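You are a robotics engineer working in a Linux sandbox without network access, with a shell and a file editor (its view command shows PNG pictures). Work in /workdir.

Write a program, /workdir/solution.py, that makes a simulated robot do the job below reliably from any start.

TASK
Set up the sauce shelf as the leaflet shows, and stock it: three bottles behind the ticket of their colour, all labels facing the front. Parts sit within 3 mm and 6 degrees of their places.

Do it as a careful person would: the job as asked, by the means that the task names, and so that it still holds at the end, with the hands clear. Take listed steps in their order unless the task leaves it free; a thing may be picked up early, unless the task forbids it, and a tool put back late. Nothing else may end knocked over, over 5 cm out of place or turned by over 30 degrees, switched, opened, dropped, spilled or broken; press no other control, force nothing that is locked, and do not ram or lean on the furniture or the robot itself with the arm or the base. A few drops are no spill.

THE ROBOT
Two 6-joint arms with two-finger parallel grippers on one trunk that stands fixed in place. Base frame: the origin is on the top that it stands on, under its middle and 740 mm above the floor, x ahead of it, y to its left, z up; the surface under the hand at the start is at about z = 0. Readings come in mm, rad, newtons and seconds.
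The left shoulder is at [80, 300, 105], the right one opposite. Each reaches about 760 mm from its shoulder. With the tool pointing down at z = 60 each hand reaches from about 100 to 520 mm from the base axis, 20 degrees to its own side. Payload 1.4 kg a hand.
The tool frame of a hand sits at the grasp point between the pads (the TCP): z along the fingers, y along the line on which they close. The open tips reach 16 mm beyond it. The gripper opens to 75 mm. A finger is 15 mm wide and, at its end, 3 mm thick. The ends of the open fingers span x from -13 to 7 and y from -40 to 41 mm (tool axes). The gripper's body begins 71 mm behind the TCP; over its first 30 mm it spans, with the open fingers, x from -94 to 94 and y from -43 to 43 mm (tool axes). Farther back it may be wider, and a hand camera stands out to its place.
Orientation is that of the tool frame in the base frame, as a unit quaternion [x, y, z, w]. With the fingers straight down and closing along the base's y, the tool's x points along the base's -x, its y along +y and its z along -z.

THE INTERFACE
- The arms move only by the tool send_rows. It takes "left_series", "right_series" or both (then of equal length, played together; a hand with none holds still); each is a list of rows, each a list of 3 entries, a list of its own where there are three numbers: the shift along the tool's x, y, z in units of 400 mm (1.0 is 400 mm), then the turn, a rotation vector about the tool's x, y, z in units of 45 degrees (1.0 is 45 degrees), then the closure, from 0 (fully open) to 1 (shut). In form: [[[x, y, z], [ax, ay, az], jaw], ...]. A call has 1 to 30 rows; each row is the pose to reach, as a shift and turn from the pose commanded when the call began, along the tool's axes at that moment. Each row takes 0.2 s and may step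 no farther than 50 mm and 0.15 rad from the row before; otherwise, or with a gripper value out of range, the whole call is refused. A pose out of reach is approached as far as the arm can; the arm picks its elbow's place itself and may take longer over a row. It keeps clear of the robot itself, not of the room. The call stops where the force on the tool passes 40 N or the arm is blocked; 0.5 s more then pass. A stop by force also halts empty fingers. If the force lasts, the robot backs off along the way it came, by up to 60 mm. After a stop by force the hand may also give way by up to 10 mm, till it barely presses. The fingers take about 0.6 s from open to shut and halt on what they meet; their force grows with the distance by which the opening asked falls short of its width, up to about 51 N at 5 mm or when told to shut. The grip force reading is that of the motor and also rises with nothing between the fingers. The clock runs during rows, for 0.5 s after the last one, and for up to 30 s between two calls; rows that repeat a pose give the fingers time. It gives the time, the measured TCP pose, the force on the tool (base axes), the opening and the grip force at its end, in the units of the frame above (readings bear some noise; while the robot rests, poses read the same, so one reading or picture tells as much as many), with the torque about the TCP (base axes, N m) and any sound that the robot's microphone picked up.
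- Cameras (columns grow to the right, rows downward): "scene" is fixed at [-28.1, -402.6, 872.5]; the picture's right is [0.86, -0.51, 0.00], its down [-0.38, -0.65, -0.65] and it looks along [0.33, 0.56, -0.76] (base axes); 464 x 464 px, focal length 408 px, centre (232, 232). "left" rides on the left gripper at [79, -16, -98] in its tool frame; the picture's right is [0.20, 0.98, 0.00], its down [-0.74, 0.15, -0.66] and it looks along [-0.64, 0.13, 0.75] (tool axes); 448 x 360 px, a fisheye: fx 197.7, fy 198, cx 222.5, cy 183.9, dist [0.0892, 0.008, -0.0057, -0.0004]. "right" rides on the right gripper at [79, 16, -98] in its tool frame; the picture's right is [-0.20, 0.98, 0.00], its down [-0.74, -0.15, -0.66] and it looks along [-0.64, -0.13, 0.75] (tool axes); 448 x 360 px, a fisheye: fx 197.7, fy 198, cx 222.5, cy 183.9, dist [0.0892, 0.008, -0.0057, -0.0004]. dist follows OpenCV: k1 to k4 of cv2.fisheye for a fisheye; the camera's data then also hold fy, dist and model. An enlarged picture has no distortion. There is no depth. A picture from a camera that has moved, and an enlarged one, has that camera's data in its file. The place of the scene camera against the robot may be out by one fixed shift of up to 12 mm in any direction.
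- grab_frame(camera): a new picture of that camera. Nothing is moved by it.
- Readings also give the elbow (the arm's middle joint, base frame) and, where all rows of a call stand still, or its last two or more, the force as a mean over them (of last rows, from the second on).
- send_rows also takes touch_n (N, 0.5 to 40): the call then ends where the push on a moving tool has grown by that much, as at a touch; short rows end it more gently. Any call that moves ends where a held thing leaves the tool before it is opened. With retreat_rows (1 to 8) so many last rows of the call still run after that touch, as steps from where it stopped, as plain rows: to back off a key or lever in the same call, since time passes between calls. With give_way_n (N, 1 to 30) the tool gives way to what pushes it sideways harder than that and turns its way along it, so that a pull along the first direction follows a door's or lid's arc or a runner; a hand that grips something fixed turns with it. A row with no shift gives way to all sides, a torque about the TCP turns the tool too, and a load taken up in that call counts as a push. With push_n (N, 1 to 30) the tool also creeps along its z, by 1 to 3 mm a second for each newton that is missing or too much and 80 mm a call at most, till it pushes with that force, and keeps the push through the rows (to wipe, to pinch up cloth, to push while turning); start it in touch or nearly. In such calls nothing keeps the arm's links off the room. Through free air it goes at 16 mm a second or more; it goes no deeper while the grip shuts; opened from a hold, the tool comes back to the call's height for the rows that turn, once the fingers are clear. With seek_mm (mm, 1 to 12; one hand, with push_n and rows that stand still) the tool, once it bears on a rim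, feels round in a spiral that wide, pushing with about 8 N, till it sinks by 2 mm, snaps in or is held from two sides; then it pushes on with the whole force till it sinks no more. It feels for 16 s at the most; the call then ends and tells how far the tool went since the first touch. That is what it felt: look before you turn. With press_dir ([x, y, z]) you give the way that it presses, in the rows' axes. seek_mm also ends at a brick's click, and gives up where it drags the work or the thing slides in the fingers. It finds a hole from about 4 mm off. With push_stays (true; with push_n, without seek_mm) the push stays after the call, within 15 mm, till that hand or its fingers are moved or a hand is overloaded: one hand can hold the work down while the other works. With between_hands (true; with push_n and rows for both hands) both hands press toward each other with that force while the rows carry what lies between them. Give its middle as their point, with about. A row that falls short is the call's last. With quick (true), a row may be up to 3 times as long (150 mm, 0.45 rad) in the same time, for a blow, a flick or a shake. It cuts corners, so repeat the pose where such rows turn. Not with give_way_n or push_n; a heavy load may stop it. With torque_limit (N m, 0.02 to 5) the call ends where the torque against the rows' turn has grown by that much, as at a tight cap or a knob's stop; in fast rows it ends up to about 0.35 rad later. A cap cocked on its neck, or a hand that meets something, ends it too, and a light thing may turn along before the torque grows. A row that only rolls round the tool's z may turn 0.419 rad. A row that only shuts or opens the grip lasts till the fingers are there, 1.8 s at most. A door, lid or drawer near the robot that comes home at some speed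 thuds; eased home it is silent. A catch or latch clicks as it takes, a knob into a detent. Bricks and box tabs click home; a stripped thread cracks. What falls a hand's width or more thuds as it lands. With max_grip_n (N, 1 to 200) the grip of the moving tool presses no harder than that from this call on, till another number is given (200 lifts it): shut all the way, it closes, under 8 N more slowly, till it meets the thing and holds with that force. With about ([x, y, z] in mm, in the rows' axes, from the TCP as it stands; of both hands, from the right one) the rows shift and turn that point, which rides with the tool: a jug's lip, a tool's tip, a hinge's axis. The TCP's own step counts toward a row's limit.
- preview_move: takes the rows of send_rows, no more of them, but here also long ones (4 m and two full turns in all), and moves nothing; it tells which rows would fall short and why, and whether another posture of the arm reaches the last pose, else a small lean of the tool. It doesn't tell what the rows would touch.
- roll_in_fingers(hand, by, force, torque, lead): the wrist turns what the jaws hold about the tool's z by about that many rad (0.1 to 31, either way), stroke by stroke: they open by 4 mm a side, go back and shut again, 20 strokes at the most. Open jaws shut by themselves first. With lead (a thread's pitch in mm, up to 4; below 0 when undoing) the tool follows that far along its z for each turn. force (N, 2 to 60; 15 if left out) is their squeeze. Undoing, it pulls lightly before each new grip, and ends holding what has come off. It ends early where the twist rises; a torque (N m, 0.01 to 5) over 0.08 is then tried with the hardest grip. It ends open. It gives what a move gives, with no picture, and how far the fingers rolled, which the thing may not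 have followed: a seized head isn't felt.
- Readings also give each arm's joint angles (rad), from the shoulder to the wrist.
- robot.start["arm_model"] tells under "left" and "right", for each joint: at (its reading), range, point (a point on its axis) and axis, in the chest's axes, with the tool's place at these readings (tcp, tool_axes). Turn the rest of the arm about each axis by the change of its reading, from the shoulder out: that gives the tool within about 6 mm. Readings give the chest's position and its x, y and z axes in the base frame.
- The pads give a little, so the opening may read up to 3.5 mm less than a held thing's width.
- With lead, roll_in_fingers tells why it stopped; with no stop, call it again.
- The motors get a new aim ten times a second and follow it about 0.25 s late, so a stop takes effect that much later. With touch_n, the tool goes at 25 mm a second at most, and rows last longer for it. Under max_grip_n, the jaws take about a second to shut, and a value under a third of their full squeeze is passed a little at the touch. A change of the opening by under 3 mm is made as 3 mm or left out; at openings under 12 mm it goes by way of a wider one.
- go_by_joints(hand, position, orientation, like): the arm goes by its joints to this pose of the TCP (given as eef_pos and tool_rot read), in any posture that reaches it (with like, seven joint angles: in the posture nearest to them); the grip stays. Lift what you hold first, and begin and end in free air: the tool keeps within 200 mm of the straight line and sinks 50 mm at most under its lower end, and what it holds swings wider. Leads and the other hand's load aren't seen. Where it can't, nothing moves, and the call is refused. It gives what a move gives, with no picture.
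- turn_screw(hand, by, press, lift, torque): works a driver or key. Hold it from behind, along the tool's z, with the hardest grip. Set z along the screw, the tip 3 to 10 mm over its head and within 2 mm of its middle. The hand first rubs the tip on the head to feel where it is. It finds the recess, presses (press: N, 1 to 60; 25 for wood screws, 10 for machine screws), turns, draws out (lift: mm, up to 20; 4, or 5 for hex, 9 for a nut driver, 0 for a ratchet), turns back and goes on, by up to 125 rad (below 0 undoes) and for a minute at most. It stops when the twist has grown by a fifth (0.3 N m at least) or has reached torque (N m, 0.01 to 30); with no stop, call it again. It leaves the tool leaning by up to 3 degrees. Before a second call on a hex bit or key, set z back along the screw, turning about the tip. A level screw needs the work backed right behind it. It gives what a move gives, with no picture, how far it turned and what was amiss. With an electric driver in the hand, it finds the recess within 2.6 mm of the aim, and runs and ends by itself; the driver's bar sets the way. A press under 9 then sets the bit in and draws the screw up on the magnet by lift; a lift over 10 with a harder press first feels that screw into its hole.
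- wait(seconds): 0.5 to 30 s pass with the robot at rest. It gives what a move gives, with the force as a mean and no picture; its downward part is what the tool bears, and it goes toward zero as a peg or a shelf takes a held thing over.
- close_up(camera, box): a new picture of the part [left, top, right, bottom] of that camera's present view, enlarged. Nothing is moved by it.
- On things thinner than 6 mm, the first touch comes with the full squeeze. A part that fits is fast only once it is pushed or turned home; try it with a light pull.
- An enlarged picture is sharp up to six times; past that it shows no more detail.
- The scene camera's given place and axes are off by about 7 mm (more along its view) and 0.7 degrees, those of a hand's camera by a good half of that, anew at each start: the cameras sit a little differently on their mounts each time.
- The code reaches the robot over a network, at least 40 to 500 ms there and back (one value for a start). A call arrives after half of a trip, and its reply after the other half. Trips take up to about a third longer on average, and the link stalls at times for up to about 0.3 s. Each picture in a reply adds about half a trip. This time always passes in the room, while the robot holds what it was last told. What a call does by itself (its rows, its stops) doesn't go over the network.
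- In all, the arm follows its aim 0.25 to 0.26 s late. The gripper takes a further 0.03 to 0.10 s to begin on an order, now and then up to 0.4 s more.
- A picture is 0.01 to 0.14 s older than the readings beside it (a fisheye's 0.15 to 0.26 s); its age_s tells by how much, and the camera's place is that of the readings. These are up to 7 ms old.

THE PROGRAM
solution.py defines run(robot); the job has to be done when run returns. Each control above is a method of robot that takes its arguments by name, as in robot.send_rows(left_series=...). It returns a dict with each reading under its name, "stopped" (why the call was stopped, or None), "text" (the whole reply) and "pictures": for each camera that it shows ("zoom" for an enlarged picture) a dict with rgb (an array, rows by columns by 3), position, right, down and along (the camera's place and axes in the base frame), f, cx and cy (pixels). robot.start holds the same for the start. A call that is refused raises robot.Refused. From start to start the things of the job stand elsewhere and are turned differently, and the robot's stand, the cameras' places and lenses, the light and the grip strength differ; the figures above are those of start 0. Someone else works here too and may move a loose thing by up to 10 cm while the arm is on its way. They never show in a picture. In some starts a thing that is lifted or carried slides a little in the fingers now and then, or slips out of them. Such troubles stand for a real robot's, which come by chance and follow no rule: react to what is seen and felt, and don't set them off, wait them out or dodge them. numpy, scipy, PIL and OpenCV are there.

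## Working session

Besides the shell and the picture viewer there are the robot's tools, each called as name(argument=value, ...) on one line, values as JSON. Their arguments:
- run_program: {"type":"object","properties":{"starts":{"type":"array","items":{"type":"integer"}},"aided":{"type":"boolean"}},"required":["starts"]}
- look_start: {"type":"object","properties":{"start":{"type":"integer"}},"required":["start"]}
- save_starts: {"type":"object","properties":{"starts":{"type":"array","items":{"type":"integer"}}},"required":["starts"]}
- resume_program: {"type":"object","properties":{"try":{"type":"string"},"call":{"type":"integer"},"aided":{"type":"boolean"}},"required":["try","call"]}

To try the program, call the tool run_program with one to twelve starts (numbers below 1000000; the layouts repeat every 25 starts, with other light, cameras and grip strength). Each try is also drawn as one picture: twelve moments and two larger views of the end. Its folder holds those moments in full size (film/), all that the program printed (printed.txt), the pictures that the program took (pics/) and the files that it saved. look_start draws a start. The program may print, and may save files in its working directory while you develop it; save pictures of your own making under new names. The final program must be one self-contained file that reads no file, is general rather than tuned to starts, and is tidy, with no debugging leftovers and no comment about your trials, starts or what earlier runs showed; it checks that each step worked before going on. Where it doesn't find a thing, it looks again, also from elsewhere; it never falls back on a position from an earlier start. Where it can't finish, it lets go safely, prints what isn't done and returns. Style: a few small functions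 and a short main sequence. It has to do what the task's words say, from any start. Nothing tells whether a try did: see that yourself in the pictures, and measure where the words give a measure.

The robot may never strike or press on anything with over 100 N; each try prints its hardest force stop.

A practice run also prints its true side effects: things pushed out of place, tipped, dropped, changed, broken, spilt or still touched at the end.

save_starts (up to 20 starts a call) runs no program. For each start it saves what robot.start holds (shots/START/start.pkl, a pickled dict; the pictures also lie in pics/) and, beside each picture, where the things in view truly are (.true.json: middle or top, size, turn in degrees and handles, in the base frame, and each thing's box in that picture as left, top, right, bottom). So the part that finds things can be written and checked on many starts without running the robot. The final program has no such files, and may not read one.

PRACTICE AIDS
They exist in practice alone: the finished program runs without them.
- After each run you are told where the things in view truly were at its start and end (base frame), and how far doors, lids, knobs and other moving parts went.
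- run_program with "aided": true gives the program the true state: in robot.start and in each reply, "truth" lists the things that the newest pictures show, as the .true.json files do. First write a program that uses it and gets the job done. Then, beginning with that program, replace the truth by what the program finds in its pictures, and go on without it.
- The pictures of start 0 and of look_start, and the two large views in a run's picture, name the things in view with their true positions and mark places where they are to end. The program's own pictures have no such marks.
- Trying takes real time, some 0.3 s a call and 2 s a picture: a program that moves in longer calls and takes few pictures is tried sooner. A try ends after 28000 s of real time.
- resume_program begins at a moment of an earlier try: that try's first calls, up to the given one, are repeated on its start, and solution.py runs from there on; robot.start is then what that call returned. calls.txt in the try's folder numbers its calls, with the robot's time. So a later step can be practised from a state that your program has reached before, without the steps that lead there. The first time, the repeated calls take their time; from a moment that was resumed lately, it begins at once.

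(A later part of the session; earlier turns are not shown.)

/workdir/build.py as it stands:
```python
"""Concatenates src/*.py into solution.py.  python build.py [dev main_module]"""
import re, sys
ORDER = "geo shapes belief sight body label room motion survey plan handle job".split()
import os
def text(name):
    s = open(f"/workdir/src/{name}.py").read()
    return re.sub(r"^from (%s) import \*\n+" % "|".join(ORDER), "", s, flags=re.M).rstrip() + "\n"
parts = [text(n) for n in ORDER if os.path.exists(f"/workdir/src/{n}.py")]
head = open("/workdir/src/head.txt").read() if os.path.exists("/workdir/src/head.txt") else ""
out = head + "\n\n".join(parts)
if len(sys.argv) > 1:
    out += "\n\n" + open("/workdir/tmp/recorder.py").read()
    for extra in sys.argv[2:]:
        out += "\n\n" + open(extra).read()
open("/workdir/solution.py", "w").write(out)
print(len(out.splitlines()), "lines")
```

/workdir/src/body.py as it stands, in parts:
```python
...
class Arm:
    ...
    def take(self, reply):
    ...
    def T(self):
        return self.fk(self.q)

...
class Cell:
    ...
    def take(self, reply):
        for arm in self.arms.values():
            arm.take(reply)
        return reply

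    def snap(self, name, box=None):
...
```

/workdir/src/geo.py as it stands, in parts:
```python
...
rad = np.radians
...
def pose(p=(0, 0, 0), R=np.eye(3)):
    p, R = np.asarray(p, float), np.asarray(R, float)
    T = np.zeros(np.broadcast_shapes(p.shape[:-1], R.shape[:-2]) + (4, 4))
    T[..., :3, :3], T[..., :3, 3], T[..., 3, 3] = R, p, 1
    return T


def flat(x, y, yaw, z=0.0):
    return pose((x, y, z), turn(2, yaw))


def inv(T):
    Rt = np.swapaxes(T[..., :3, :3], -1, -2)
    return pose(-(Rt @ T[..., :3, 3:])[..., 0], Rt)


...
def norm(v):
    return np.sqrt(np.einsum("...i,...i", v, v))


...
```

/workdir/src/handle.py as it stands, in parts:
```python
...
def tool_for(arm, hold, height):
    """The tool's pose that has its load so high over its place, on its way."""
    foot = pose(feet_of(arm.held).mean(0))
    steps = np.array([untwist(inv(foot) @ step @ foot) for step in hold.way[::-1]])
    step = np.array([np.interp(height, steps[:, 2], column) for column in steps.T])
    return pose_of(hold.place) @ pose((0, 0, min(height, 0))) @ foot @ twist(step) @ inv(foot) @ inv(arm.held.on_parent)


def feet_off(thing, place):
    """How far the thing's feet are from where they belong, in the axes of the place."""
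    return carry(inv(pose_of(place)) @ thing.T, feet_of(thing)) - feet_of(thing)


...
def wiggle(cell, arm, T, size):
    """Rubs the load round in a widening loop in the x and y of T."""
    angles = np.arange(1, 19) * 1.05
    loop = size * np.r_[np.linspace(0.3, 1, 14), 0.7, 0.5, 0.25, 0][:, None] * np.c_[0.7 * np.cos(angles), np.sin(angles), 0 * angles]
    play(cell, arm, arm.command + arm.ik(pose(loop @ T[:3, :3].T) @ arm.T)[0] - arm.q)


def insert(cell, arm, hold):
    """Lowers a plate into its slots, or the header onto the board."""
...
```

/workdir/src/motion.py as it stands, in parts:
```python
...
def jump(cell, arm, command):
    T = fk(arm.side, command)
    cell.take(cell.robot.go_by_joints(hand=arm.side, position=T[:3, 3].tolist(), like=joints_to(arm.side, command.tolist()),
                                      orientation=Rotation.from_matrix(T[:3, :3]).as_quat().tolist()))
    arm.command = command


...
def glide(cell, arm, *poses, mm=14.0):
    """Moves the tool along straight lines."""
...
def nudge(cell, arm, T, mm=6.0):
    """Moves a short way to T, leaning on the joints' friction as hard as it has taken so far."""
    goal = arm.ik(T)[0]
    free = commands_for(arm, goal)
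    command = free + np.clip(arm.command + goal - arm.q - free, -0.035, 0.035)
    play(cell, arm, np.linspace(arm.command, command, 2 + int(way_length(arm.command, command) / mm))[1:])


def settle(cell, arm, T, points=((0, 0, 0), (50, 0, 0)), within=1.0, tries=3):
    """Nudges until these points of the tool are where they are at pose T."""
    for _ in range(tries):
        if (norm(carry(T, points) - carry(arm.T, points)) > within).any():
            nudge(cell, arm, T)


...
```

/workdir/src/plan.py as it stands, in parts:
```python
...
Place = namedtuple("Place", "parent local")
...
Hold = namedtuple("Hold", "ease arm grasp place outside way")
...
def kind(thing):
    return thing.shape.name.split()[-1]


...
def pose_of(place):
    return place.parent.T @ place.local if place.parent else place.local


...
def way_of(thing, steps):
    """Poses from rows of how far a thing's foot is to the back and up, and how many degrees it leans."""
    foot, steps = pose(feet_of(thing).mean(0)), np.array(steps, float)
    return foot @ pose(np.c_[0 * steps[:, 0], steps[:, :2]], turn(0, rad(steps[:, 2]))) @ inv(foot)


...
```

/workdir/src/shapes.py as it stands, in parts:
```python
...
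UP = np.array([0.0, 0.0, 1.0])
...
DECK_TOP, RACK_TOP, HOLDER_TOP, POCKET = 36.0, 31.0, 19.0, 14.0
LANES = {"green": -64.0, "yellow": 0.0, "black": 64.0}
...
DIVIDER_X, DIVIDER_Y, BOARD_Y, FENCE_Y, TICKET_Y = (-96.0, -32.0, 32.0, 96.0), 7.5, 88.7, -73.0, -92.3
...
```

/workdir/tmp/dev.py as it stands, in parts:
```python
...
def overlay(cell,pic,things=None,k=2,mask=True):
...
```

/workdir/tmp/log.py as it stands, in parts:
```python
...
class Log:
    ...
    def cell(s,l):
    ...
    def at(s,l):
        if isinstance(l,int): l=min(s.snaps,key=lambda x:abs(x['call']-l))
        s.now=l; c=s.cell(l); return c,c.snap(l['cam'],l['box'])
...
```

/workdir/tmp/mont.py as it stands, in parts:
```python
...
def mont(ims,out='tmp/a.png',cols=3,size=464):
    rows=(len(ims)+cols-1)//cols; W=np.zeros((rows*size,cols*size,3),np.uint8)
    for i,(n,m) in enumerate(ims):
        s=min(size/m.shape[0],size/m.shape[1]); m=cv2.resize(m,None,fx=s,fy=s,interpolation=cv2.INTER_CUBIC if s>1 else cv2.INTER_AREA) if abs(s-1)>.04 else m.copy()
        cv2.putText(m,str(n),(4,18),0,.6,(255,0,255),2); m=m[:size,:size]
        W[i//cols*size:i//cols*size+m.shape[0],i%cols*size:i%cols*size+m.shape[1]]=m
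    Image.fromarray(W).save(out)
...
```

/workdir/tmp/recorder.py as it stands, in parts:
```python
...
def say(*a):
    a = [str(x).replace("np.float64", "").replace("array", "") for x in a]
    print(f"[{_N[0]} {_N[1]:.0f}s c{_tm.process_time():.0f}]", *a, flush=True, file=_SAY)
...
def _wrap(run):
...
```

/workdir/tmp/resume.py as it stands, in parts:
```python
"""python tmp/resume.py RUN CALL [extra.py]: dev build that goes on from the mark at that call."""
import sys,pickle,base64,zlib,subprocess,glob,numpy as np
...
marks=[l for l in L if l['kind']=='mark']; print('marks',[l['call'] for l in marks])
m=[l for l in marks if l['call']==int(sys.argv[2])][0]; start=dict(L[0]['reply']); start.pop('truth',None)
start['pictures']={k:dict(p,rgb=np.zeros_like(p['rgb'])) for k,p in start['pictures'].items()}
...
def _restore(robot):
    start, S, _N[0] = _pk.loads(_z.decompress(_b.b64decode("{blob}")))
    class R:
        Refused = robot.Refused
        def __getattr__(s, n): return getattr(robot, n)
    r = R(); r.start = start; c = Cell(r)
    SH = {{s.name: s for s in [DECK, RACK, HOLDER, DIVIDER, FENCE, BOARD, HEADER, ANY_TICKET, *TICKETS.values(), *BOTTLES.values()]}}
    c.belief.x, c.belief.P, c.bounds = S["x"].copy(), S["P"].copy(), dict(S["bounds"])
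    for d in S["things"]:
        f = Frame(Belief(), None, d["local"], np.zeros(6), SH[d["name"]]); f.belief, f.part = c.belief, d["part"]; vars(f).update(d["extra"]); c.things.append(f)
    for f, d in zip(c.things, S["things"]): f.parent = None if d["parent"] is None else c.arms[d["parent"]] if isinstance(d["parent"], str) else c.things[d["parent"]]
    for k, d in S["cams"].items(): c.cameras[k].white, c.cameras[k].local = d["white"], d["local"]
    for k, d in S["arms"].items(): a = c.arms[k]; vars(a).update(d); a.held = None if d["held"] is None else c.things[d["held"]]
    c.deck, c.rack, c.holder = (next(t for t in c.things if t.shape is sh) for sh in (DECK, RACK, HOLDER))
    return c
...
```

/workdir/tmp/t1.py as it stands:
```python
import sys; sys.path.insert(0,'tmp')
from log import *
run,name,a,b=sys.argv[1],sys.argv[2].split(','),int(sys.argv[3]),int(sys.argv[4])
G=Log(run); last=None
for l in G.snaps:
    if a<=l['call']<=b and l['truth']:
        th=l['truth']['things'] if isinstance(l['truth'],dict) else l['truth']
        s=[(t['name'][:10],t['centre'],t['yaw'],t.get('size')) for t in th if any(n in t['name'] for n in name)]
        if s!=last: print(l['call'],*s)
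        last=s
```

```bash
cd /workdir && python tmp/log.py 020_start4 556,563,582,592,603,598 3 560; python tmp/t1.py 020_start4 ticket 550 606 | cut -c1-200
```

```text
551 ('price tick', [252.0, 243.0, 114.0], -80.0, [48.0, 3.0, 46.0]) ('price tick', [264.0, 183.0, 47.0], -80.0, [48.0, 3.0, 46.0])
556 ('price tick', [252.0, 247.0, 63.0], -80.0, [48.0, 3.0, 46.0]) ('price tick', [264.0, 183.0, 47.0], -80.0, [48.0, 3.0, 46.0])
563 ('price tick', [252.0, 248.0, 67.0], -79.0, [48.0, 3.0, 46.0]) ('price tick', [264.0, 183.0, 47.0], -80.0, [48.0, 3.0, 46.0])
566 ('price tick', [252.0, 248.0, 65.0], -80.0, [48.0, 3.0, 46.0]) ('price tick', [264.0, 183.0, 47.0], -80.0, [48.0, 3.0, 46.0])
573 ('price tick', [251.0, 248.0, 68.0], -80.0, [48.0, 3.0, 46.0]) ('price tick', [264.0, 183.0, 47.0], -80.0, [48.0, 3.0, 46.0])
577 ('price tick', [251.0, 249.0, 64.0], -79.0, [48.0, 3.0, 46.0]) ('price tick', [264.0, 183.0, 47.0], -80.0, [48.0, 3.0, 46.0])
582 ('price tick', [251.0, 248.0, 59.0], -80.0, [48.0, 3.0, 46.0]) ('price tick', [264.0, 183.0, 47.0], -80.0, [48.0, 3.0, 46.0])
584 ('price tick', [250.0, 249.0, 68.0], -80.0, [48.0, 3.0, 46.0]) ('price tick', [264.0, 183.0, 47.0], -80.0, [48.0, 3.0, 46.0])
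587 ('price tick', [250.0, 249.0, 65.0], -80.0, [48.0, 3.0, 46.0]) ('price tick', [264.0, 183.0, 47.0], -80.0, [48.0, 3.0, 46.0])
592 ('price tick', [252.0, 250.0, 59.0], -79.0, [48.0, 3.0, 46.0]) ('price tick', [264.0, 183.0, 47.0], -80.0, [48.0, 3.0, 46.0])
594 ('price tick', [251.0, 250.0, 69.0], -80.0, [48.0, 3.0, 46.0]) ('price tick', [264.0, 183.0, 47.0], -80.0, [48.0, 3.0, 46.0])
598 ('price tick', [251.0, 249.0, 64.0], -80.0, [48.0, 3.0, 46.0]) ('price tick', [264.0, 183.0, 47.0], -80.0, [48.0, 3.0, 46.0])
603 ('price tick', [251.0, 249.0, 59.0], -80.0, [48.0, 3.0, 46.0]) ('price tick', [264.0, 183.0, 47.0], -80.0, [48.0, 3.0, 46.0])
605 ('price tick', [251.0, 249.0, 68.0], -80.0, [48.0, 3.0, 46.0]) ('price tick', [264.0, 183.0, 47.0], -80.0, [48.0, 3.0, 46.0])
```

View /workdir/tmp/a.png

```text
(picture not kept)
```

```bash
cd /workdir && sed -n '/PLAN header/,/CRASH/p' runs/020_start0/say.txt | cut -c1-160; sed -n '/PLAN fence/,/CRASH/p' runs/020_start3/say.txt | cut -c1-160; python - <<'E'
import sys; sys.path.insert(0,'tmp')
from log import *
ims=[]
for run,n in (('020_start0',3),('020_start3',3)):
    G=Log(run)
    for l in G.snaps[-n:]:
        c,p=G.at(l); ims.append((l['call'],overlay(c,p,k=1,mask=False)))
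mont(ims,'tmp/a.png',cols=3,size=520)
E
```

```text
[253 444s c42] PLAN header [('left', (0.96), ([ 0.,  0., 49.]), 30, 3), ('left', (0.96), ([ 0.,  0., 49.]), 30, 2), ('right', (0.68), ([61.,  0., 24.]), 70, 2),
[255 454s c43]    locate rack ok 387 0.93 [-0.6  1.7  0.3] [ 0.4  0.1 -0. ]
[256 454s c43]    locate header ok 84 0.96 [-0.1  0.2 -0. ] [0.1 0.1 0. ]
[264 467s c43] lift lag [0.2 1.1 1.4]
[267 475s c43]    locate header ok 64 0.99 [-0.3 -0.2  2.4] [-0.7  0.1 -0.1]
[270 482s c43]    locate header NO 13 0.81 [-0. -0.  0.] [ 0.  0. -0.]
[270 482s c43] CRASH Traceback (most recent call last):
[340 595s c45] PLAN fence [('left', (0.99), ([ 0.,  0., 33.]), 20, 3), ('left', (0.99), ([ 0.,  0., 33.]), 20, 3)]
[344 606s c45]    locate rack ok 347 0.8 [-0.2  1.1  0.1] [ 0.5  0.1 -0.1]
[345 606s c45]    locate fence NO 120 0.57 [ 0. -0.  0.] [ 0.  0. -0.]
[345 606s c45] CRASH Traceback (most recent call last):
```

View /workdir/tmp/a.png

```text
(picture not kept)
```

```bash
cd /workdir && cat src/sight.py
```

```text
from belief import *

BENCH_COLOUR = np.array([0.5, 0.625, 0.55])


class Picture:
    """A picture with its lens; T is the best estimate of where it was taken from."""

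    def __init__(self, data, camera):
        self.rgb, self.camera, self.T = np.asarray(data["rgb"]), camera, camera.T
        self.f = np.array([data["f"], data.get("fy", data["f"])])
        self.centre = np.array([data["cx"], data["cy"]]) - 0.5
        self.dist = data.get("dist")
        self.smooth = cv2.GaussianBlur(self.rgb.astype(np.float32), (0, 0), 0.5)
        self.clear = np.ones(self.rgb.shape[:2], np.uint8)
        if self.dist is not None:
            self.clear = cv2.circle(self.clear * 0, tuple(int(v) for v in self.centre), 226, 1, -1)
        self.clear[:2] = self.clear[-2:] = self.clear[:, :2] = self.clear[:, -2:] = 0

    def project(self, P):
        """Pixels of points in the camera's frame."""
        if self.dist is None:
            return np.clip(P[..., :2] / np.maximum(P[..., 2:], 1e-3) * self.f + self.centre, -9000, 9000)
        r = norm(P[..., :2]) + 1e-9
        angle = np.minimum(np.arctan2(r, P[..., 2]), 1.5)
        scale = angle * np.polyval([*self.dist[::-1], 1], angle * angle) / r
        return P[..., :2] * scale[..., None] * self.f + self.centre

    def shrunk(self, factor):
        small, size = copy.copy(self), (np.array(self.clear.shape[::-1]) / factor).astype(int)
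        scale = size / self.clear.shape[::-1]
        small.f, small.centre = self.f * scale, (self.centre + 0.5) * scale - 0.5
        small.smooth, small.clear = (cv2.resize(image, size, interpolation=cv2.INTER_AREA) for image in (self.smooth, self.clear))
        return small

    def see(self, points):
        return self.project((points - self.T[:3, 3]) @ self.T[:3, :3])

    def mask(self, centres, radii):
        """Marks the hull of some spheres as hidden."""
        corners = np.array(list(itertools.product((-0.65, 0.65), repeat=3)))
        P = carry(inv(self.T), (centres[:, None] + radii[:, None, None] * corners).reshape(-1, 3))
        if (P[:, 2] > 15).any():
            hull = cv2.convexHull(self.project(P[P[:, 2] > 15]).astype(np.int32))
            cv2.fillConvexPoly(self.clear, hull, 0)

    def shows(self, uv):
        return sample(self.clear, uv, cv2.INTER_NEAREST) > 0

    def balanced(self):
        """Colours in which the deck is white, judged by the green of the bench."""
        rgb = cv2.GaussianBlur(self.rgb.astype(np.float32), (0, 0), 0.6)
        r, g, b = np.moveaxis(rgb + 4, 2, 0)
        bench = (g > 1.08 * r) & (g < 1.7 * r) & (g > 1.03 * b) & (g < 1.55 * b) & (g > 55)
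        if bench.mean() > 0.08:
            self.camera.white = np.percentile(rgb[bench], 60, axis=0) / BENCH_COLOUR
        return rgb / self.camera.white.astype(np.float32)

    def colours(self):
        """How well each pixel fits each of the colours that spots can have."""
        r, g, b = np.moveaxis(self.balanced() + 0.04, 2, 0)
        red, blue, top = np.log(r / g), np.log(b / g), np.maximum(np.maximum(r, g), b)
        plain = ramp(red, -0.16, -0.1) * ramp(red, 0.22, 0.14) * ramp(blue, -0.3, -0.18)
        around = cv2.morphologyEx(g, cv2.MORPH_CLOSE, np.ones((9, 9)))
        return [plain * ramp(g, 0.55, 0.7),
                ramp(red, 0.1, 0.18) * ramp(red, 0.65, 0.5) * ramp(blue, -0.15, -0.25) * ramp(blue, -1.0, -0.8),
                ramp(red, 0.45, 0.7),
                ramp(top, 0.55, 0.4) * ramp(abs(red), 0.35, 0.2) * ramp(abs(blue), 0.5, 0.3),
                ramp(red, -0.42, -0.6),
                ramp(blue, -0.7, -1.0) * ramp(red, 0.5, 0.35) * ramp(red, -0.3, -0.15),
                ramp(red, -0.08, -0.14) * ramp(red, -0.5, -0.38) * ramp(g, 0.22, 0.32),
                ramp(around - g, 0.05, 0.3) * ramp(around, 0.65, 0.8)]


def sample(image, uv, how=cv2.INTER_LINEAR):
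    """Values of an image at an array of pixels."""
    rows = uv.reshape(-1 if uv.ndim > 2 else 1, uv.shape[-2], 2).astype(np.float32)
    if not rows.size:
        return np.zeros(uv.shape[:-1] + image.shape[2:])
    return cv2.remap(image, rows, None, how).reshape(uv.shape[:-1] + image.shape[2:])


def behind(points, eye, T, boxes, margin):
    """Which points are hidden from the eye by boxes at pose T."""
    a = carry(inv(T), points)
    d = at(inv(T), eye) - a
    a = (a + d * (1.5 / norm(d))[:, None])[:, None] - boxes[:, :3]
    half = boxes[:, 3:6] + [margin, margin, min(margin, 0.0)] - np.outer(boxes[:, 6], [0.1, 0.1, 0])
    with np.errstate(divide="ignore", invalid="ignore"):
        t1, t2 = (-half - a) / d[:, None], (half - a) / d[:, None]
    enter, leave = np.minimum(t1, t2).max(2), np.maximum(t1, t2).min(2)
    return ((enter < leave) & (leave > 0) & (enter < 1)).any(1)


def edges_in_view(picture, things, C, around):
    """The things' edge samples that show from C; around holds all things' poses in that frame.

    A last column tells which of them are outlines, which are nearly always seen."""
    E = np.vstack([np.c_[carry(around[t], t.shape.edges[:, :3]),
                         (t.shape.edges[:, 3:12].reshape(-1, 3) @ around[t][:3, :3].T).reshape(-1, 9),
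                         t.shape.edges[:, 12], np.full(len(t.shape.edges), i)] for i, t in enumerate(things)])
    eye = inv(C)[:3, 3]
    to_eye = (eye - E[:, :3]) / norm(eye - E[:, :3])[:, None]
    first, second = (E[:, 6:9] * to_eye).sum(1), (E[:, 9:12] * to_eye).sum(1)
    seen = np.choose(E[:, 12].astype(int), [(first > 0) | (second > 0), first * second < 0, first > 0.2])
    seen &= (abs((E[:, 3:6] * to_eye).sum(1)) < 0.97) & picture.shows(picture.project(carry(C, E[:, :3])))
    for other, T in around.items():
        own = E[:, 13] == (things.index(other) if other in things else -1)
        for these, margin in ((seen & ~own, 1.0), (seen & own, -0.4 - other.shape.boxes[0, 6] / 5)):
            if these.any():
                seen[these] = ~behind(E[these, :3], eye, T, other.shape.boxes, margin)
    E[:, 13] = (first * second < 0) | (E[:, 12] == RIM)
    return E[seen]


def pixel_motion(picture, C, points):
    """Pixels of a thing's points, and how they move with its twist."""
    P = carry(C, points)
    uv = picture.project(P)
    shift = (picture.project(P[:, None] + 0.05 * C[:3, :3].T) - uv[:, None]).swapaxes(1, 2) / 0.05
    return uv, np.concatenate([shift, np.cross(points[:, None], shift)], 2)


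def steps_across(picture, C, E, doubt):
    """For each edge sample, the colour steps near it: offsets, weights and their bright sides."""
    uv, motion = pixel_motion(picture, C, E[:, :3])
    along = (motion[:, :, :3] @ E[:, 3:6, None])[..., 0]
    along /= norm(along)[:, None] + 1e-9
    across = along[:, ::-1] * [-1, 1]
    across *= np.sign(np.einsum("ni,nij,nj->n", across, motion[:, :, :3], E[:, 9:12]) + 1e-9)[:, None]
    J = np.einsum("ni,nij->nj", across, motion)
    reach = np.clip(3 * norm(J @ doubt), 2.0, 16.0)
    s = np.arange(-np.ceil(reach.max()) - 1.25, np.ceil(reach.max()) + 1.3, 0.5)
    line = uv[:, None] + s[:, None] * across[:, None]
    profile = np.log(sum(sample(picture.smooth, line + k * along[:, None]) for k in (-1, 0, 1)) / 3 + 20)
    step, s = profile[:, 3:] - profile[:, :-3], (s[3:] + s[:-3]) / 2
    bright = step.mean(2)
    size = np.sqrt(bright ** 2 + 3 * step.var(2))
    size = np.where(E[:, 12:13] == RIM, np.maximum(bright, 0), size)
    a, b, c = size[:, :-2], size[:, 1:-1], size[:, 2:]
    offset = s[1:-1] + 0.25 * (a - c) / np.minimum(a - 2 * b + c, -1e-6)
    peak = (b >= a) & (b > c) & (abs(s[1:-1]) < reach[:, None]) & picture.shows(line[:, 2:-3])
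    weight = peak * ramp(b, 0.02, 0.12) * (0.6 + 0.4 * ramp(b, 0.1, 0.5))
    best = np.argsort(-weight, 1)[:, :4 if reach.max() > 4 else 2]
    return J, *(np.take_along_axis(v, best, 1) for v in (offset * peak, weight, np.sign(bright[:, 1:-1])))


def root(covariance):
    values, vectors = np.linalg.eigh(covariance)
    return vectors * np.sqrt(np.maximum(values, 0))


def nearest_steps(predicted, offset, weight, width):
    """Gives each sample to the colour steps near its predicted offset: their weight and mean."""
    share = weight * np.exp(-0.5 * ((offset - predicted[..., None]) / width) ** 2)
    return share.max(-1), (share ** 2 * offset).sum(-1) / ((share ** 2).sum(-1) + 1e-12)


def best_shift(J, offset, weight, rng):
    """The shift, in units of its doubt, that lays the most samples on colour steps."""
    wide, trust = np.percentile(norm(J), 70), min(1.0, 50 / len(J))
    z = np.zeros((1, 6))
    if wide > 0.7:
        z = np.vstack([z, 1.2 * rng.standard_normal((int(min(900, 120 * wide ** 2)), 6))])
    for width, keep in zip(np.geomspace(max(wide / 2.5, 0.9), 0.55, 6), (40, 20, 12, 8, 4, 1)):
        w, s = nearest_steps(z @ J.T, offset, weight, width)
        best = np.argsort(0.3 * (z * z).sum(1) - trust * w.sum(1))[:keep]
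        w, s = w[best] * trust / width ** 2, s[best]
        z = np.linalg.solve((J.T * w[:, None]) @ J + np.eye(6), ((w * s) @ J)[..., None])[..., 0]
    return z[0]


Match = namedtuple("Match", "C H b count share")


def match_edges(picture, things, C, doubt, around, rng):
    """Fits the things' edges to the picture, starting at C; doubt is a root of its covariance."""
    E = edges_in_view(picture, things, C, around)
    if len(E) < 8:
        return Match(C, None, None, 0, 0.0)
    for _ in range(5):
        wide = np.percentile(norm(pixel_motion(picture, C, E[:, :3])[1] @ doubt), 70)
        J, offset, weight, _ = steps_across(picture.shrunk(min(wide / 4, 8)) if wide > 5 else picture, C, E, doubt)
        C = C @ twist(doubt @ best_shift(J @ doubt, offset, weight, rng))
        doubt = doubt * min(1.0, max(0.35, 0.7 / wide))
        if wide < 1.0:
            break
    E = edges_in_view(picture, things, C, around)
    if len(E) < 8:
        return Match(C, None, None, 0, 0.0)
    J, offset, weight, bright = steps_across(picture, C, E, np.zeros((6, 6)))
    mm = norm(J[:, :3])
    w, s = nearest_steps(np.zeros(len(E)), offset, weight, np.hypot(0.6, 0.25 * mm)[:, None])
    share = np.average(w > 0.25, weights=0.3 + E[:, 13])
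    w = w * min(1.0, 50 / len(E)) / (0.35 ** 2 + (0.15 * mm) ** 2)
    J = np.c_[J, np.take_along_axis(bright, abs(offset - s[:, None]).argmin(1)[:, None], 1)]
    H, b = (J.T * w) @ J, J.T @ (w * s)
    glare = H[:6, 6] / (H[6, 6] + 0.25 ** -2)
    H, b = H[:6, :6] - np.outer(glare, H[6, :6]), b[:6] - glare * b[6]
    blur = np.linalg.inv(np.eye(6) + H * spread(0.3 / np.median(mm), 0) ** 2)
    return Match(C, blur @ H, blur @ b, len(E), share)


def colour_score(maps, S, uv):
    return sum(sample(maps[int(c)], uv[..., S[:, 3] == c, :]) @ S[S[:, 3] == c, 4] for c in set(S[:, 3]))


def match_colours(picture, S, C, doubt, rng):
    """Narrows a wide doubt down by the colour spots S; returns the new pose and doubt."""
    maps = [m * picture.clear for m in picture.colours()]
    z, scatter = np.zeros(6), 1.3 * np.eye(6)
    for _ in range(7):
        uv, motion = pixel_motion(picture, C @ twist(doubt @ z), S[:, :3])
        blur = max(0.8, 0.2 * np.median(norm(motion @ doubt @ scatter)))
        blurred = {c: cv2.GaussianBlur(maps[int(c)], (0, 0), blur) for c in set(S[:, 3])}
        tries = rng.standard_normal((1500, 6)) @ scatter.T
        score = colour_score(blurred, S, uv + (tries @ (motion @ doubt).reshape(-1, 6).T).reshape(1500, -1, 2))
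        best = tries[np.argsort(0.006 * ((z + tries) ** 2).sum(1) - score / abs(S[:, 4]).sum() * 2)[:60]]
        z, scatter = z + best.mean(0), root(np.cov(best.T) + 0.15 * scatter @ scatter.T)
    pixels_left = max(3.0, 3.0 * np.median(norm(motion[..., :3])))
    return C @ twist(doubt @ z), doubt * min(1.0, pixels_left / np.median(norm(motion @ doubt)))


def score_map(pictures, S, middle, span, yaws, cell):
    """How well the spots S fit the pictures at each yaw and each place of a square of the bench."""
    pad = int(norm(S[:, :2]).max() / cell) + 1
    size = int(2 * span / cell) + 1
    axis = (np.arange(size + 2 * pad) - pad) * cell - span
    grid = np.stack(np.meshgrid(middle[0] + axis, middle[1] + axis, [0.0], indexing="ij"), -1)[:, :, 0]
    levels = np.round(S[:, 2] / 6) * 6
    layers = {key: 0.0 for key in zip(levels, S[:, 3])}
    cover = {level: 0.4 for level in levels}
    for picture in pictures:
        maps = picture.colours()
        for level in cover:
            points = (grid + [0, 0, level]).astype(np.float32)
            uv, rays = picture.see(points), points - picture.T[:3, 3]
            seen = picture.shows(uv) * ramp(-rays[..., 2] / norm(rays), 0.15, 0.5)
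            cover[level] = cover[level] + seen
            for colour in set(S[levels == level, 3]):
                layers[level, colour] = layers[level, colour] + seen * sample(maps[int(colour)], uv)
    layers = {key: cv2.GaussianBlur(np.float32(layer / cover[key[0]]), (0, 0), 0.7) for key, layer in layers.items()}
    scores = np.zeros((len(yaws), size, size), np.float32)
    for score, yaw in zip(scores, yaws):
        shifts = np.round(carry(flat(0, 0, yaw), S[:, :3])[:, :2] / cell).astype(int) + pad
        for (i, j), level, spot in zip(shifts, levels, S):
            score += np.float32(spot[4]) * layers[level, spot[3]][i:i + size, j:j + size]
    return scores / S[S[:, 4] > 0, 4].sum(), grid[pad:-pad, pad:-pad]


def likely_places(pictures, S, middle, span, yaws, cell, count=1, apart=45.0, taken=None):
    """The best places for a thing with the spots S, as (score, pose); taken rules points out."""
    scores, grid = score_map(pictures, S, middle, span, yaws, cell)
    best, found = scores.max(0), []
    if taken:
        best[taken(grid.reshape(-1, 3)).reshape(best.shape)] = -9
    for _ in range(count):
        i, j = np.unravel_index(best.argmax(), best.shape)
        found.append((best[i, j], flat(*grid[i, j, :2], yaws[scores[:, i, j].argmax()])))
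        best[norm(grid - grid[i, j]) < apart] = -9
    return found
```

```bash
cd /workdir && cat > tmp/t3.py <<'E'
"""believed-vs-true error of held things in the deck frame, as recorded: python tmp/t3.py RUN [name]"""
import sys; sys.path.insert(0,'/workdir/tmp')
from log import *
NAMES={'divider':'lane divider','board':'back board','header':'header sign','fence':'front fence','ticket':'price ticket','bottle':'sauce bottle'}
def centre(t):
    B=t.shape.boxes; lo,hi=(B[:,:3]-B[:,3:6]).min(0),(B[:,:3]+B[:,3:6]).max(0); return (lo+hi)/2
def tc(x): return np.array(x.get('centre',x.get('middle')),float)
def true_deck(G):
    l=[l for l in G.snaps if l['truth']]; last={}
    d=next(x for s in l for x in s['truth'] if x['name']=='shelf deck'); T=flat(*tc(d)[:2],rad(d['yaw']))
    P,Q=[tc(d)[:2]],[(0,0)]
    slots=[('lane divider',53,(x,DIVIDER_Y)) for x in DIVIDER_X]+[('back board',99,(0,BOARD_Y)),('front fence',50,(0,FENCE_Y))]+[('price ticket',47,(x,TICKET_Y)) for x in LANES.values()]
    for n,z,q in slots:
        c=[tc(x)[:2] for s in l for x in s['truth'] if x['name']==n and abs(tc(x)[2]-z)<.6 and norm(tc(x)[:2]-at(T,(*q,0))[:2])<5]
        if c: P.append(np.mean(c,0)); Q.append(q)
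    P,Q=np.array(P),np.array(Q,float)
    if len(P)>2:
        a,b=P-P.mean(0),Q-Q.mean(0); yaw=np.arctan2((b[:,0]*a[:,1]-b[:,1]*a[:,0]).sum(),(a*b).sum()); T=flat(0,0,yaw); T[:2,3]=P.mean(0)-T[:2,:2]@Q.mean(0)
    return T
def error(c,t,truth,D):
    """believed minus true centre in the thing's axes"""
    bel=inv(c.deck.T)@t.T; p=at(bel,centre(t)); cands=[at(inv(D),tc(x)) for x in truth or [] if NAMES[kind(t)] in x['name']]
    if not cands: return None
    q=min(cands,key=lambda q:norm(q-p))
    return ((p-q)@bel[:3,:3],q) if norm(p-q)<15 else None
if __name__=='__main__':
    G=Log(sys.argv[1]); D=true_deck(G); S=[l for l in G.L if 'state' in l]
    for l,n in zip(S,S[1:]):
        if l['kind']=='mark': print('--',l['call'])
        if l['kind']!='snap': continue
        c=G.cell(n)
        for a,d in l['state']['arms'].items():
            if d['held'] is not None and n['state']['arms'][a]['held']==d['held']:
                t=c.things[d['held']]
                if len(sys.argv)>2 and sys.argv[2] not in t.shape.name: continue
                e=error(c,t,l['truth'],D)
                if e: print(l['call'],a[0],t.shape.name,[b for b in l['by'] if b not in('zoom','glance')][-1],'err',e[0].round(1),'true',e[1].round(1),'inhand',(c.belief.x[t.part]*[1,1,1,57,57,57]).round(1))
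E
python - <<'E'
import sys; sys.path.insert(0,'/workdir/tmp')
from log import *
G=Log('020_start4'); print(G.snaps[-1]['truth'][0])
E
python tmp/t3.py 020_start4 | head -90
```

```text
{'name': 'shelf deck', 'centre': [355.0, 199.0, 18.0], 'size': [220.0, 205.0, 36.0], 'yaw': -80.0, 'tilt': 0, 'foot_top_z': [0.0, 36.0]}
-- 94
109 l divider bring_over err [-0.3 -0.3 -3.3] true [-94.5  13.1 117. ] inhand [0. 0. 0. 0. 0. 0.]
-- 123
137 l divider bring_over err [-0.3  0.7 -2.3] true [-32.4   8.5 120. ] inhand [0. 0. 0. 0. 0. 0.]
-- 152
166 l divider bring_over err [ 0.5  0.5 -1.6] true [ 30.9   4.7 118. ] inhand [0. 0. 0. 0. 0. 0.]
-- 181
194 l divider bring_over err [-0.3  0.6 -0.9] true [ 95.3   7.8 117. ] inhand [0. 0. 0. 0. 0. 0.]
199 l divider look_at_feet err [-0.1 -0.  -0.6] true [95.2  6.9 67. ] inhand [ 0.4  0.  -0.1  0.1  0.5  0. ]
202 l divider look_at_feet err [ 1.4 -0.8  1.3] true [96.1  6.7 67. ] inhand [ 0.3  0.  -0.   0.   0.5  0. ]
205 l divider look_at_feet err [0.2 0.5 0.4] true [97.3  7.5 69. ] inhand [ 0.3 -0.   0.1  0.   0.4  0. ]
-- 218
231 l board bring_over err [-0.2  0.4 -2.1] true [ -5.8 104.4 151. ] inhand [0. 0. 0. 0. 0. 0.]
236 l board look_at_feet err [ 0.  -1.1  4.4] true [ -0.1  90.2 126. ] inhand [ 0.8 -0.1  2.6  0.  -0.4 -0.2]
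239 l board look_at_feet err [ 0.5 -0.4 -1.5] true [ -0.3  89.2 130. ] inhand [ 0.7 -0.1  2.7  0.  -0.4 -0.2]
-- 252
264 l board bring_over err [-2.1  0.1  5.9] true [  1.1 103.2 145. ] inhand [0. 0. 0. 0. 0. 0.]
269 l board look_at_feet err [-0.   1.3  2.3] true [  0.7  89.1 124. ] inhand [-0.7 -0.3 -2.3 -0.1  1.2 -0. ]
272 l board look_at_feet err [-1.1 -0.8  2.6] true [  1.1  91.  123. ] inhand [-0.5 -0.3 -3.  -0.1  1.1 -0. ]
275 l board look_at_feet err [-0.2 -0.8  2.8] true [  1.1  91.  123. ] inhand [-0.4 -0.3 -3.4 -0.   1.1 -0. ]
278 l board look_at_feet err [-0.3  0.8 10.7] true [  1.1  91.  123. ] inhand [-0. -0. -0. -0.  0. -0.]
285 l board look_at_feet err [-0.6 -4.4 -6.5] true [  0.2  92.2 132. ] inhand [-2.9 -0.  -0.2 -0.   1.2 -0.2]
289 l board look_at_feet err [ 0.3 -0.6  2.8] true [  0.5  88.1 124. ] inhand [-3.  -0.1  0.  -0.   1.3 -0.1]
292 l board look_at_feet err [-1.2  1.9  3.5] true [  1.5  87.9 124. ] inhand [-3.  -0.1 -0.  -0.   1.3 -0.1]
295 l board look_at_feet err [-1.4  0.4  1.2] true [  1.9  89.9 126. ] inhand [-2.9 -0.1 -0.2 -0.   1.3 -0.1]
-- 308
320 l board bring_over err [-0.8  0.8  5.8] true [  0.6 100.2 141. ] inhand [0. 0. 0. 0. 0. 0.]
325 l board look_at_feet err [ 1.3 -2.6  2. ] true [ -0.7  92.4 124. ] inhand [-0.3 -0.3 -1.8 -0.1  0.  -0.1]
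328 l board look_at_feet err [ 0.6 -0.9  2. ] true [  0.1  91.2 124. ] inhand [-0.2 -0.3 -2.3 -0.1 -0.  -0.1]
331 l board look_at_feet err [-0.3 -2.1  0.8] true [  0.2  92.2 124. ] inhand [-0.1 -0.2 -2.6 -0.  -0.1 -0.1]
334 l board look_at_feet err [1.1 0.3 8.5] true [  0.1  91.2 123. ] inhand [-0. -0. -0. -0. -0. -0.]
341 l board look_at_feet err [-0.2 -1.5 -1.6] true [  0.1  91.2 129. ] inhand [-2.2 -0.1 -0.2 -0.   0.9 -0.1]
345 l board look_at_feet err [ 0.9 -2.2  0.8] true [ -0.3  89.2 125. ] inhand [-2.2 -0.1 -0.3 -0.   1.  -0.1]
348 l board look_at_feet err [-1.5  2.4  6.5] true [  1.4  86.9 123. ] inhand [-2.2 -0.1 -0.2 -0.1  1.  -0.1]
351 l board look_at_feet err [-1.4  0.3 -0.1] true [  1.7  88.9 127. ] inhand [-2.2 -0.1 -0.3 -0.1  1.  -0.1]
-- 364
378 l header bring_over err [0.7 0.6 1.2] true [ -5.   73.8 221. ] inhand [0. 0. 0. 0. 0. 0.]
383 l header look_at_feet err [ -0.5   1.7 -14.5] true [  2.5  87.7 214. ] inhand [ 0. -0. -0. -0. -0. -0.]
-- 393
407 l fence bring_over err [-0.6  0.1 -2.1] true [ -2.1 -80.9 114. ] inhand [0. 0. 0. 0. 0. 0.]
412 l fence look_at_feet err [ -1.8   1.1 -14.1] true [  1.2 -73.4  64. ] inhand [ 0.  0.  0.  0. -0.  0.]
-- 424
438 l yellow ticket bring_over err [-0.4  0.6 -1.4] true [  2.2 -96.9 110. ] inhand [0. 0. 0. 0. 0. 0.]
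443 l yellow ticket look_at_feet err [1.6 1.6 0.5] true [ -2.2 -93.1  61. ] inhand [ 0.7  0.1  0.  -0.1 -0.5 -0. ]
446 l yellow ticket look_at_feet err [1.7 0.7 0.1] true [ -2.  -92.1  63. ] inhand [ 0.9  0.1 -0.3 -0.1 -0.5 -0.1]
449 l yellow ticket look_at_feet err [ 0.2 -0.6 -3.7] true [ -1.  -92.3  65. ] inhand [ 1.   0.1 -0.7 -0.1 -0.4 -0.1]
-- 462
-- 537
551 l green ticket bring_over err [-0.6  1.4 -2.8] true [-61.2 -94.1 114. ] inhand [0. 0. 0. 0. 0. 0.]
556 l green ticket look_at_feet err [1.1 1.1 2.2] true [-65.2 -93.4  63. ] inhand [ 0.  0.  0.  0. -0. -0.]
563 l green ticket look_at_feet err [ 2.2  0.7 -4.3] true [-66.2 -93.2  67. ] inhand [ 0.3 -0.  -0.3 -0.  -0.3  0. ]
566 l green ticket look_at_feet err [1.7 1.3 0.3] true [-66.2 -93.2  65. ] inhand [ 0.  0. -0. -0. -0. -0.]
573 l green ticket look_at_feet err [ 2.2  1.7 -6.8] true [-66.3 -94.2  68. ] inhand [ 0.1  0.  -0.1  0.  -0.  -0. ]
577 l green ticket look_at_feet err [ 3.5  1.6 -8.9] true [-67.3 -94.1  64. ] inhand [ 0.  0. -0.  0.  0. -0.]
582 l green ticket look_at_feet err [1.6 1.5 6.4] true [-66.3 -94.2  59. ] inhand [ 0.  0. -0. -0. -0. -0.]
584 l green ticket look_at_feet err [ 3.2  2.5 -5.8] true [-67.5 -95.   68. ] inhand [ 0.1  0.  -0.1  0.   0.1 -0. ]
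587 l green ticket look_at_feet err [  3.5   2.6 -10.2] true [-67.5 -95.   65. ] inhand [ 0.  0. -0.  0. -0. -0.]
592 l green ticket look_at_feet err [2.2 0.7 6.4] true [-68.1 -92.9  59. ] inhand [ 0.  0. -0. -0. -0. -0.]
594 l green ticket look_at_feet err [ 4.4  1.7 -8.8] true [-68.3 -93.9  69. ] inhand [-0.   0.   0.1  0.   0.1 -0. ]
598 l green ticket look_at_feet err [ 3.   1.7 -9.6] true [-67.3 -94.1  64. ] inhand [ 0.  0. -0.  0.  0. -0.]
603 l green ticket look_at_feet err [2.5 1.4 5.9] true [-67.3 -94.1  59. ] inhand [ 0.  0. -0.  0.  0. -0.]
605 l green ticket look_at_feet err [ 3.1  1.7 -3.5] true [-67.3 -94.1  68. ] inhand [-0.  0. -0. -0. -0. -0.]
```

```bash
cd /workdir && python - <<'E'
import re
s=open('tmp/resume.py').read()
s=s.replace("m=[l for l in marks if l['call']==int(sys.argv[2])][0]","m=[l for l in L if 'state' in l and l['call']==int(sys.argv[2])][-1]")
s=s.replace("for k, d in S[\"cams\"].items(): c.cameras[k].white, c.cameras[k].local = d[\"white\"], d[\"local\"]","for k, d in S[\"cams\"].items(): c.cameras[k].white, c.cameras[k].local = d[\"white\"], d[\"local\"]")
open('tmp/resume.py','w').write(s)
E
cat > tmp/x1.py <<'E'
def run(robot):
    cell = _restore(robot); arm = cell.arms["left"]; thing = arm.held
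    place = Place(cell.deck, flat(-64, TICKET_Y, 0, DECK_TOP)); depth = 12
    way = way_of(thing, [(0, 62, 0), (0, 16, 0), (0, 0, 0)])
    def where(): return feet_off(thing, place).mean(0).round(1).tolist()
    def true():
        cell.snap("left", [100, 100, 176, 176])
        return [t["centre"] for t in cell.robot.last["truth"] if "ticket" in t["name"] and t["centre"][1] > 220]
    def seek(h, mm):
        d = (arm.T[:3, :3].T @ -UP).tolist()
        r = cell.take(cell.robot.send_rows(left_series=[[[0, 0, 0], [0, 0, 0], 1]] * 3, push_n=8, seek_mm=mm, press_dir=d))
        say(r["stopped"], [l for l in r["text"].split("\n") if "felt" in l or "since" in l or "seek" in l or "sank" in l][:3], where())
        if not _SEEN: _SEEN.append(say(r["text"]))
        jump(cell, arm, arm.read)
    def sweeps(h, _):
        for dx, dy in ((0, 2.5), (0, -2.5), (3, -2.5), (3, 2.5), (-3, 2.5), (-3, -2.5), (-6, -2.5), (-6, 2.5), (6, 2.5), (6, -2.5)):
            nudge(cell, arm, pose(pose_of(place)[:3, :3] @ [dx, dy, 0]) @ tool_for(arm, h, depth - 5), 2.0)
            say("   sweep", dx, dy, where())
            if where()[2] < 5.5: break
    def wig(h, size):
        nudge(cell, arm, tool_for(arm, h, depth - 5)); wiggle(cell, arm, pose_of(place), size)
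    for dx, dy in ((-2, -1), (4.5, 3), (1, -2), (-3, 3.5), (5.5, 0)):
        h = Hold(1, arm, None, Place(cell.deck, place.local @ pose((dx, dy, 0))), None, way)
        for name, method, size in (("seek", seek, 6), ("sweeps", sweeps, 0), ("wiggle", wig, 10.0)):
            settle(cell, arm, tool_for(arm, h, depth + 3), tries=2)
            for height in (0.5, -2): nudge(cell, arm, tool_for(arm, h, depth + height), 3.0)
            say("TRY", name, dx, dy, where(), true())
            try: method(h, size)
            except Setback as e: say(e)
            say("RESULT", name, where(), true())
            glide(cell, arm, pose((0, 0, 20 - where()[2])) @ arm.T, mm=7.0)
_SEEN = []
run = _wrap(run)
E
python tmp/resume.py 020_start4 556 tmp/x1.py; sed -n 553,560p runs/020_start4/calls.txt | cut -c1-150
```

```text
2057 lines
marks [94, 123, 152, 181, 218, 252, 308, 364, 393, 424, 462, 537]
553 765.8 s send_rows
554 767.0 s send_rows
555 767.9 s send_rows
556 768.1 s close_up
557 769.4 s send_rows
558 770.8 s send_rows
559 772.1 s send_rows
560 773.1 s send_rows
```

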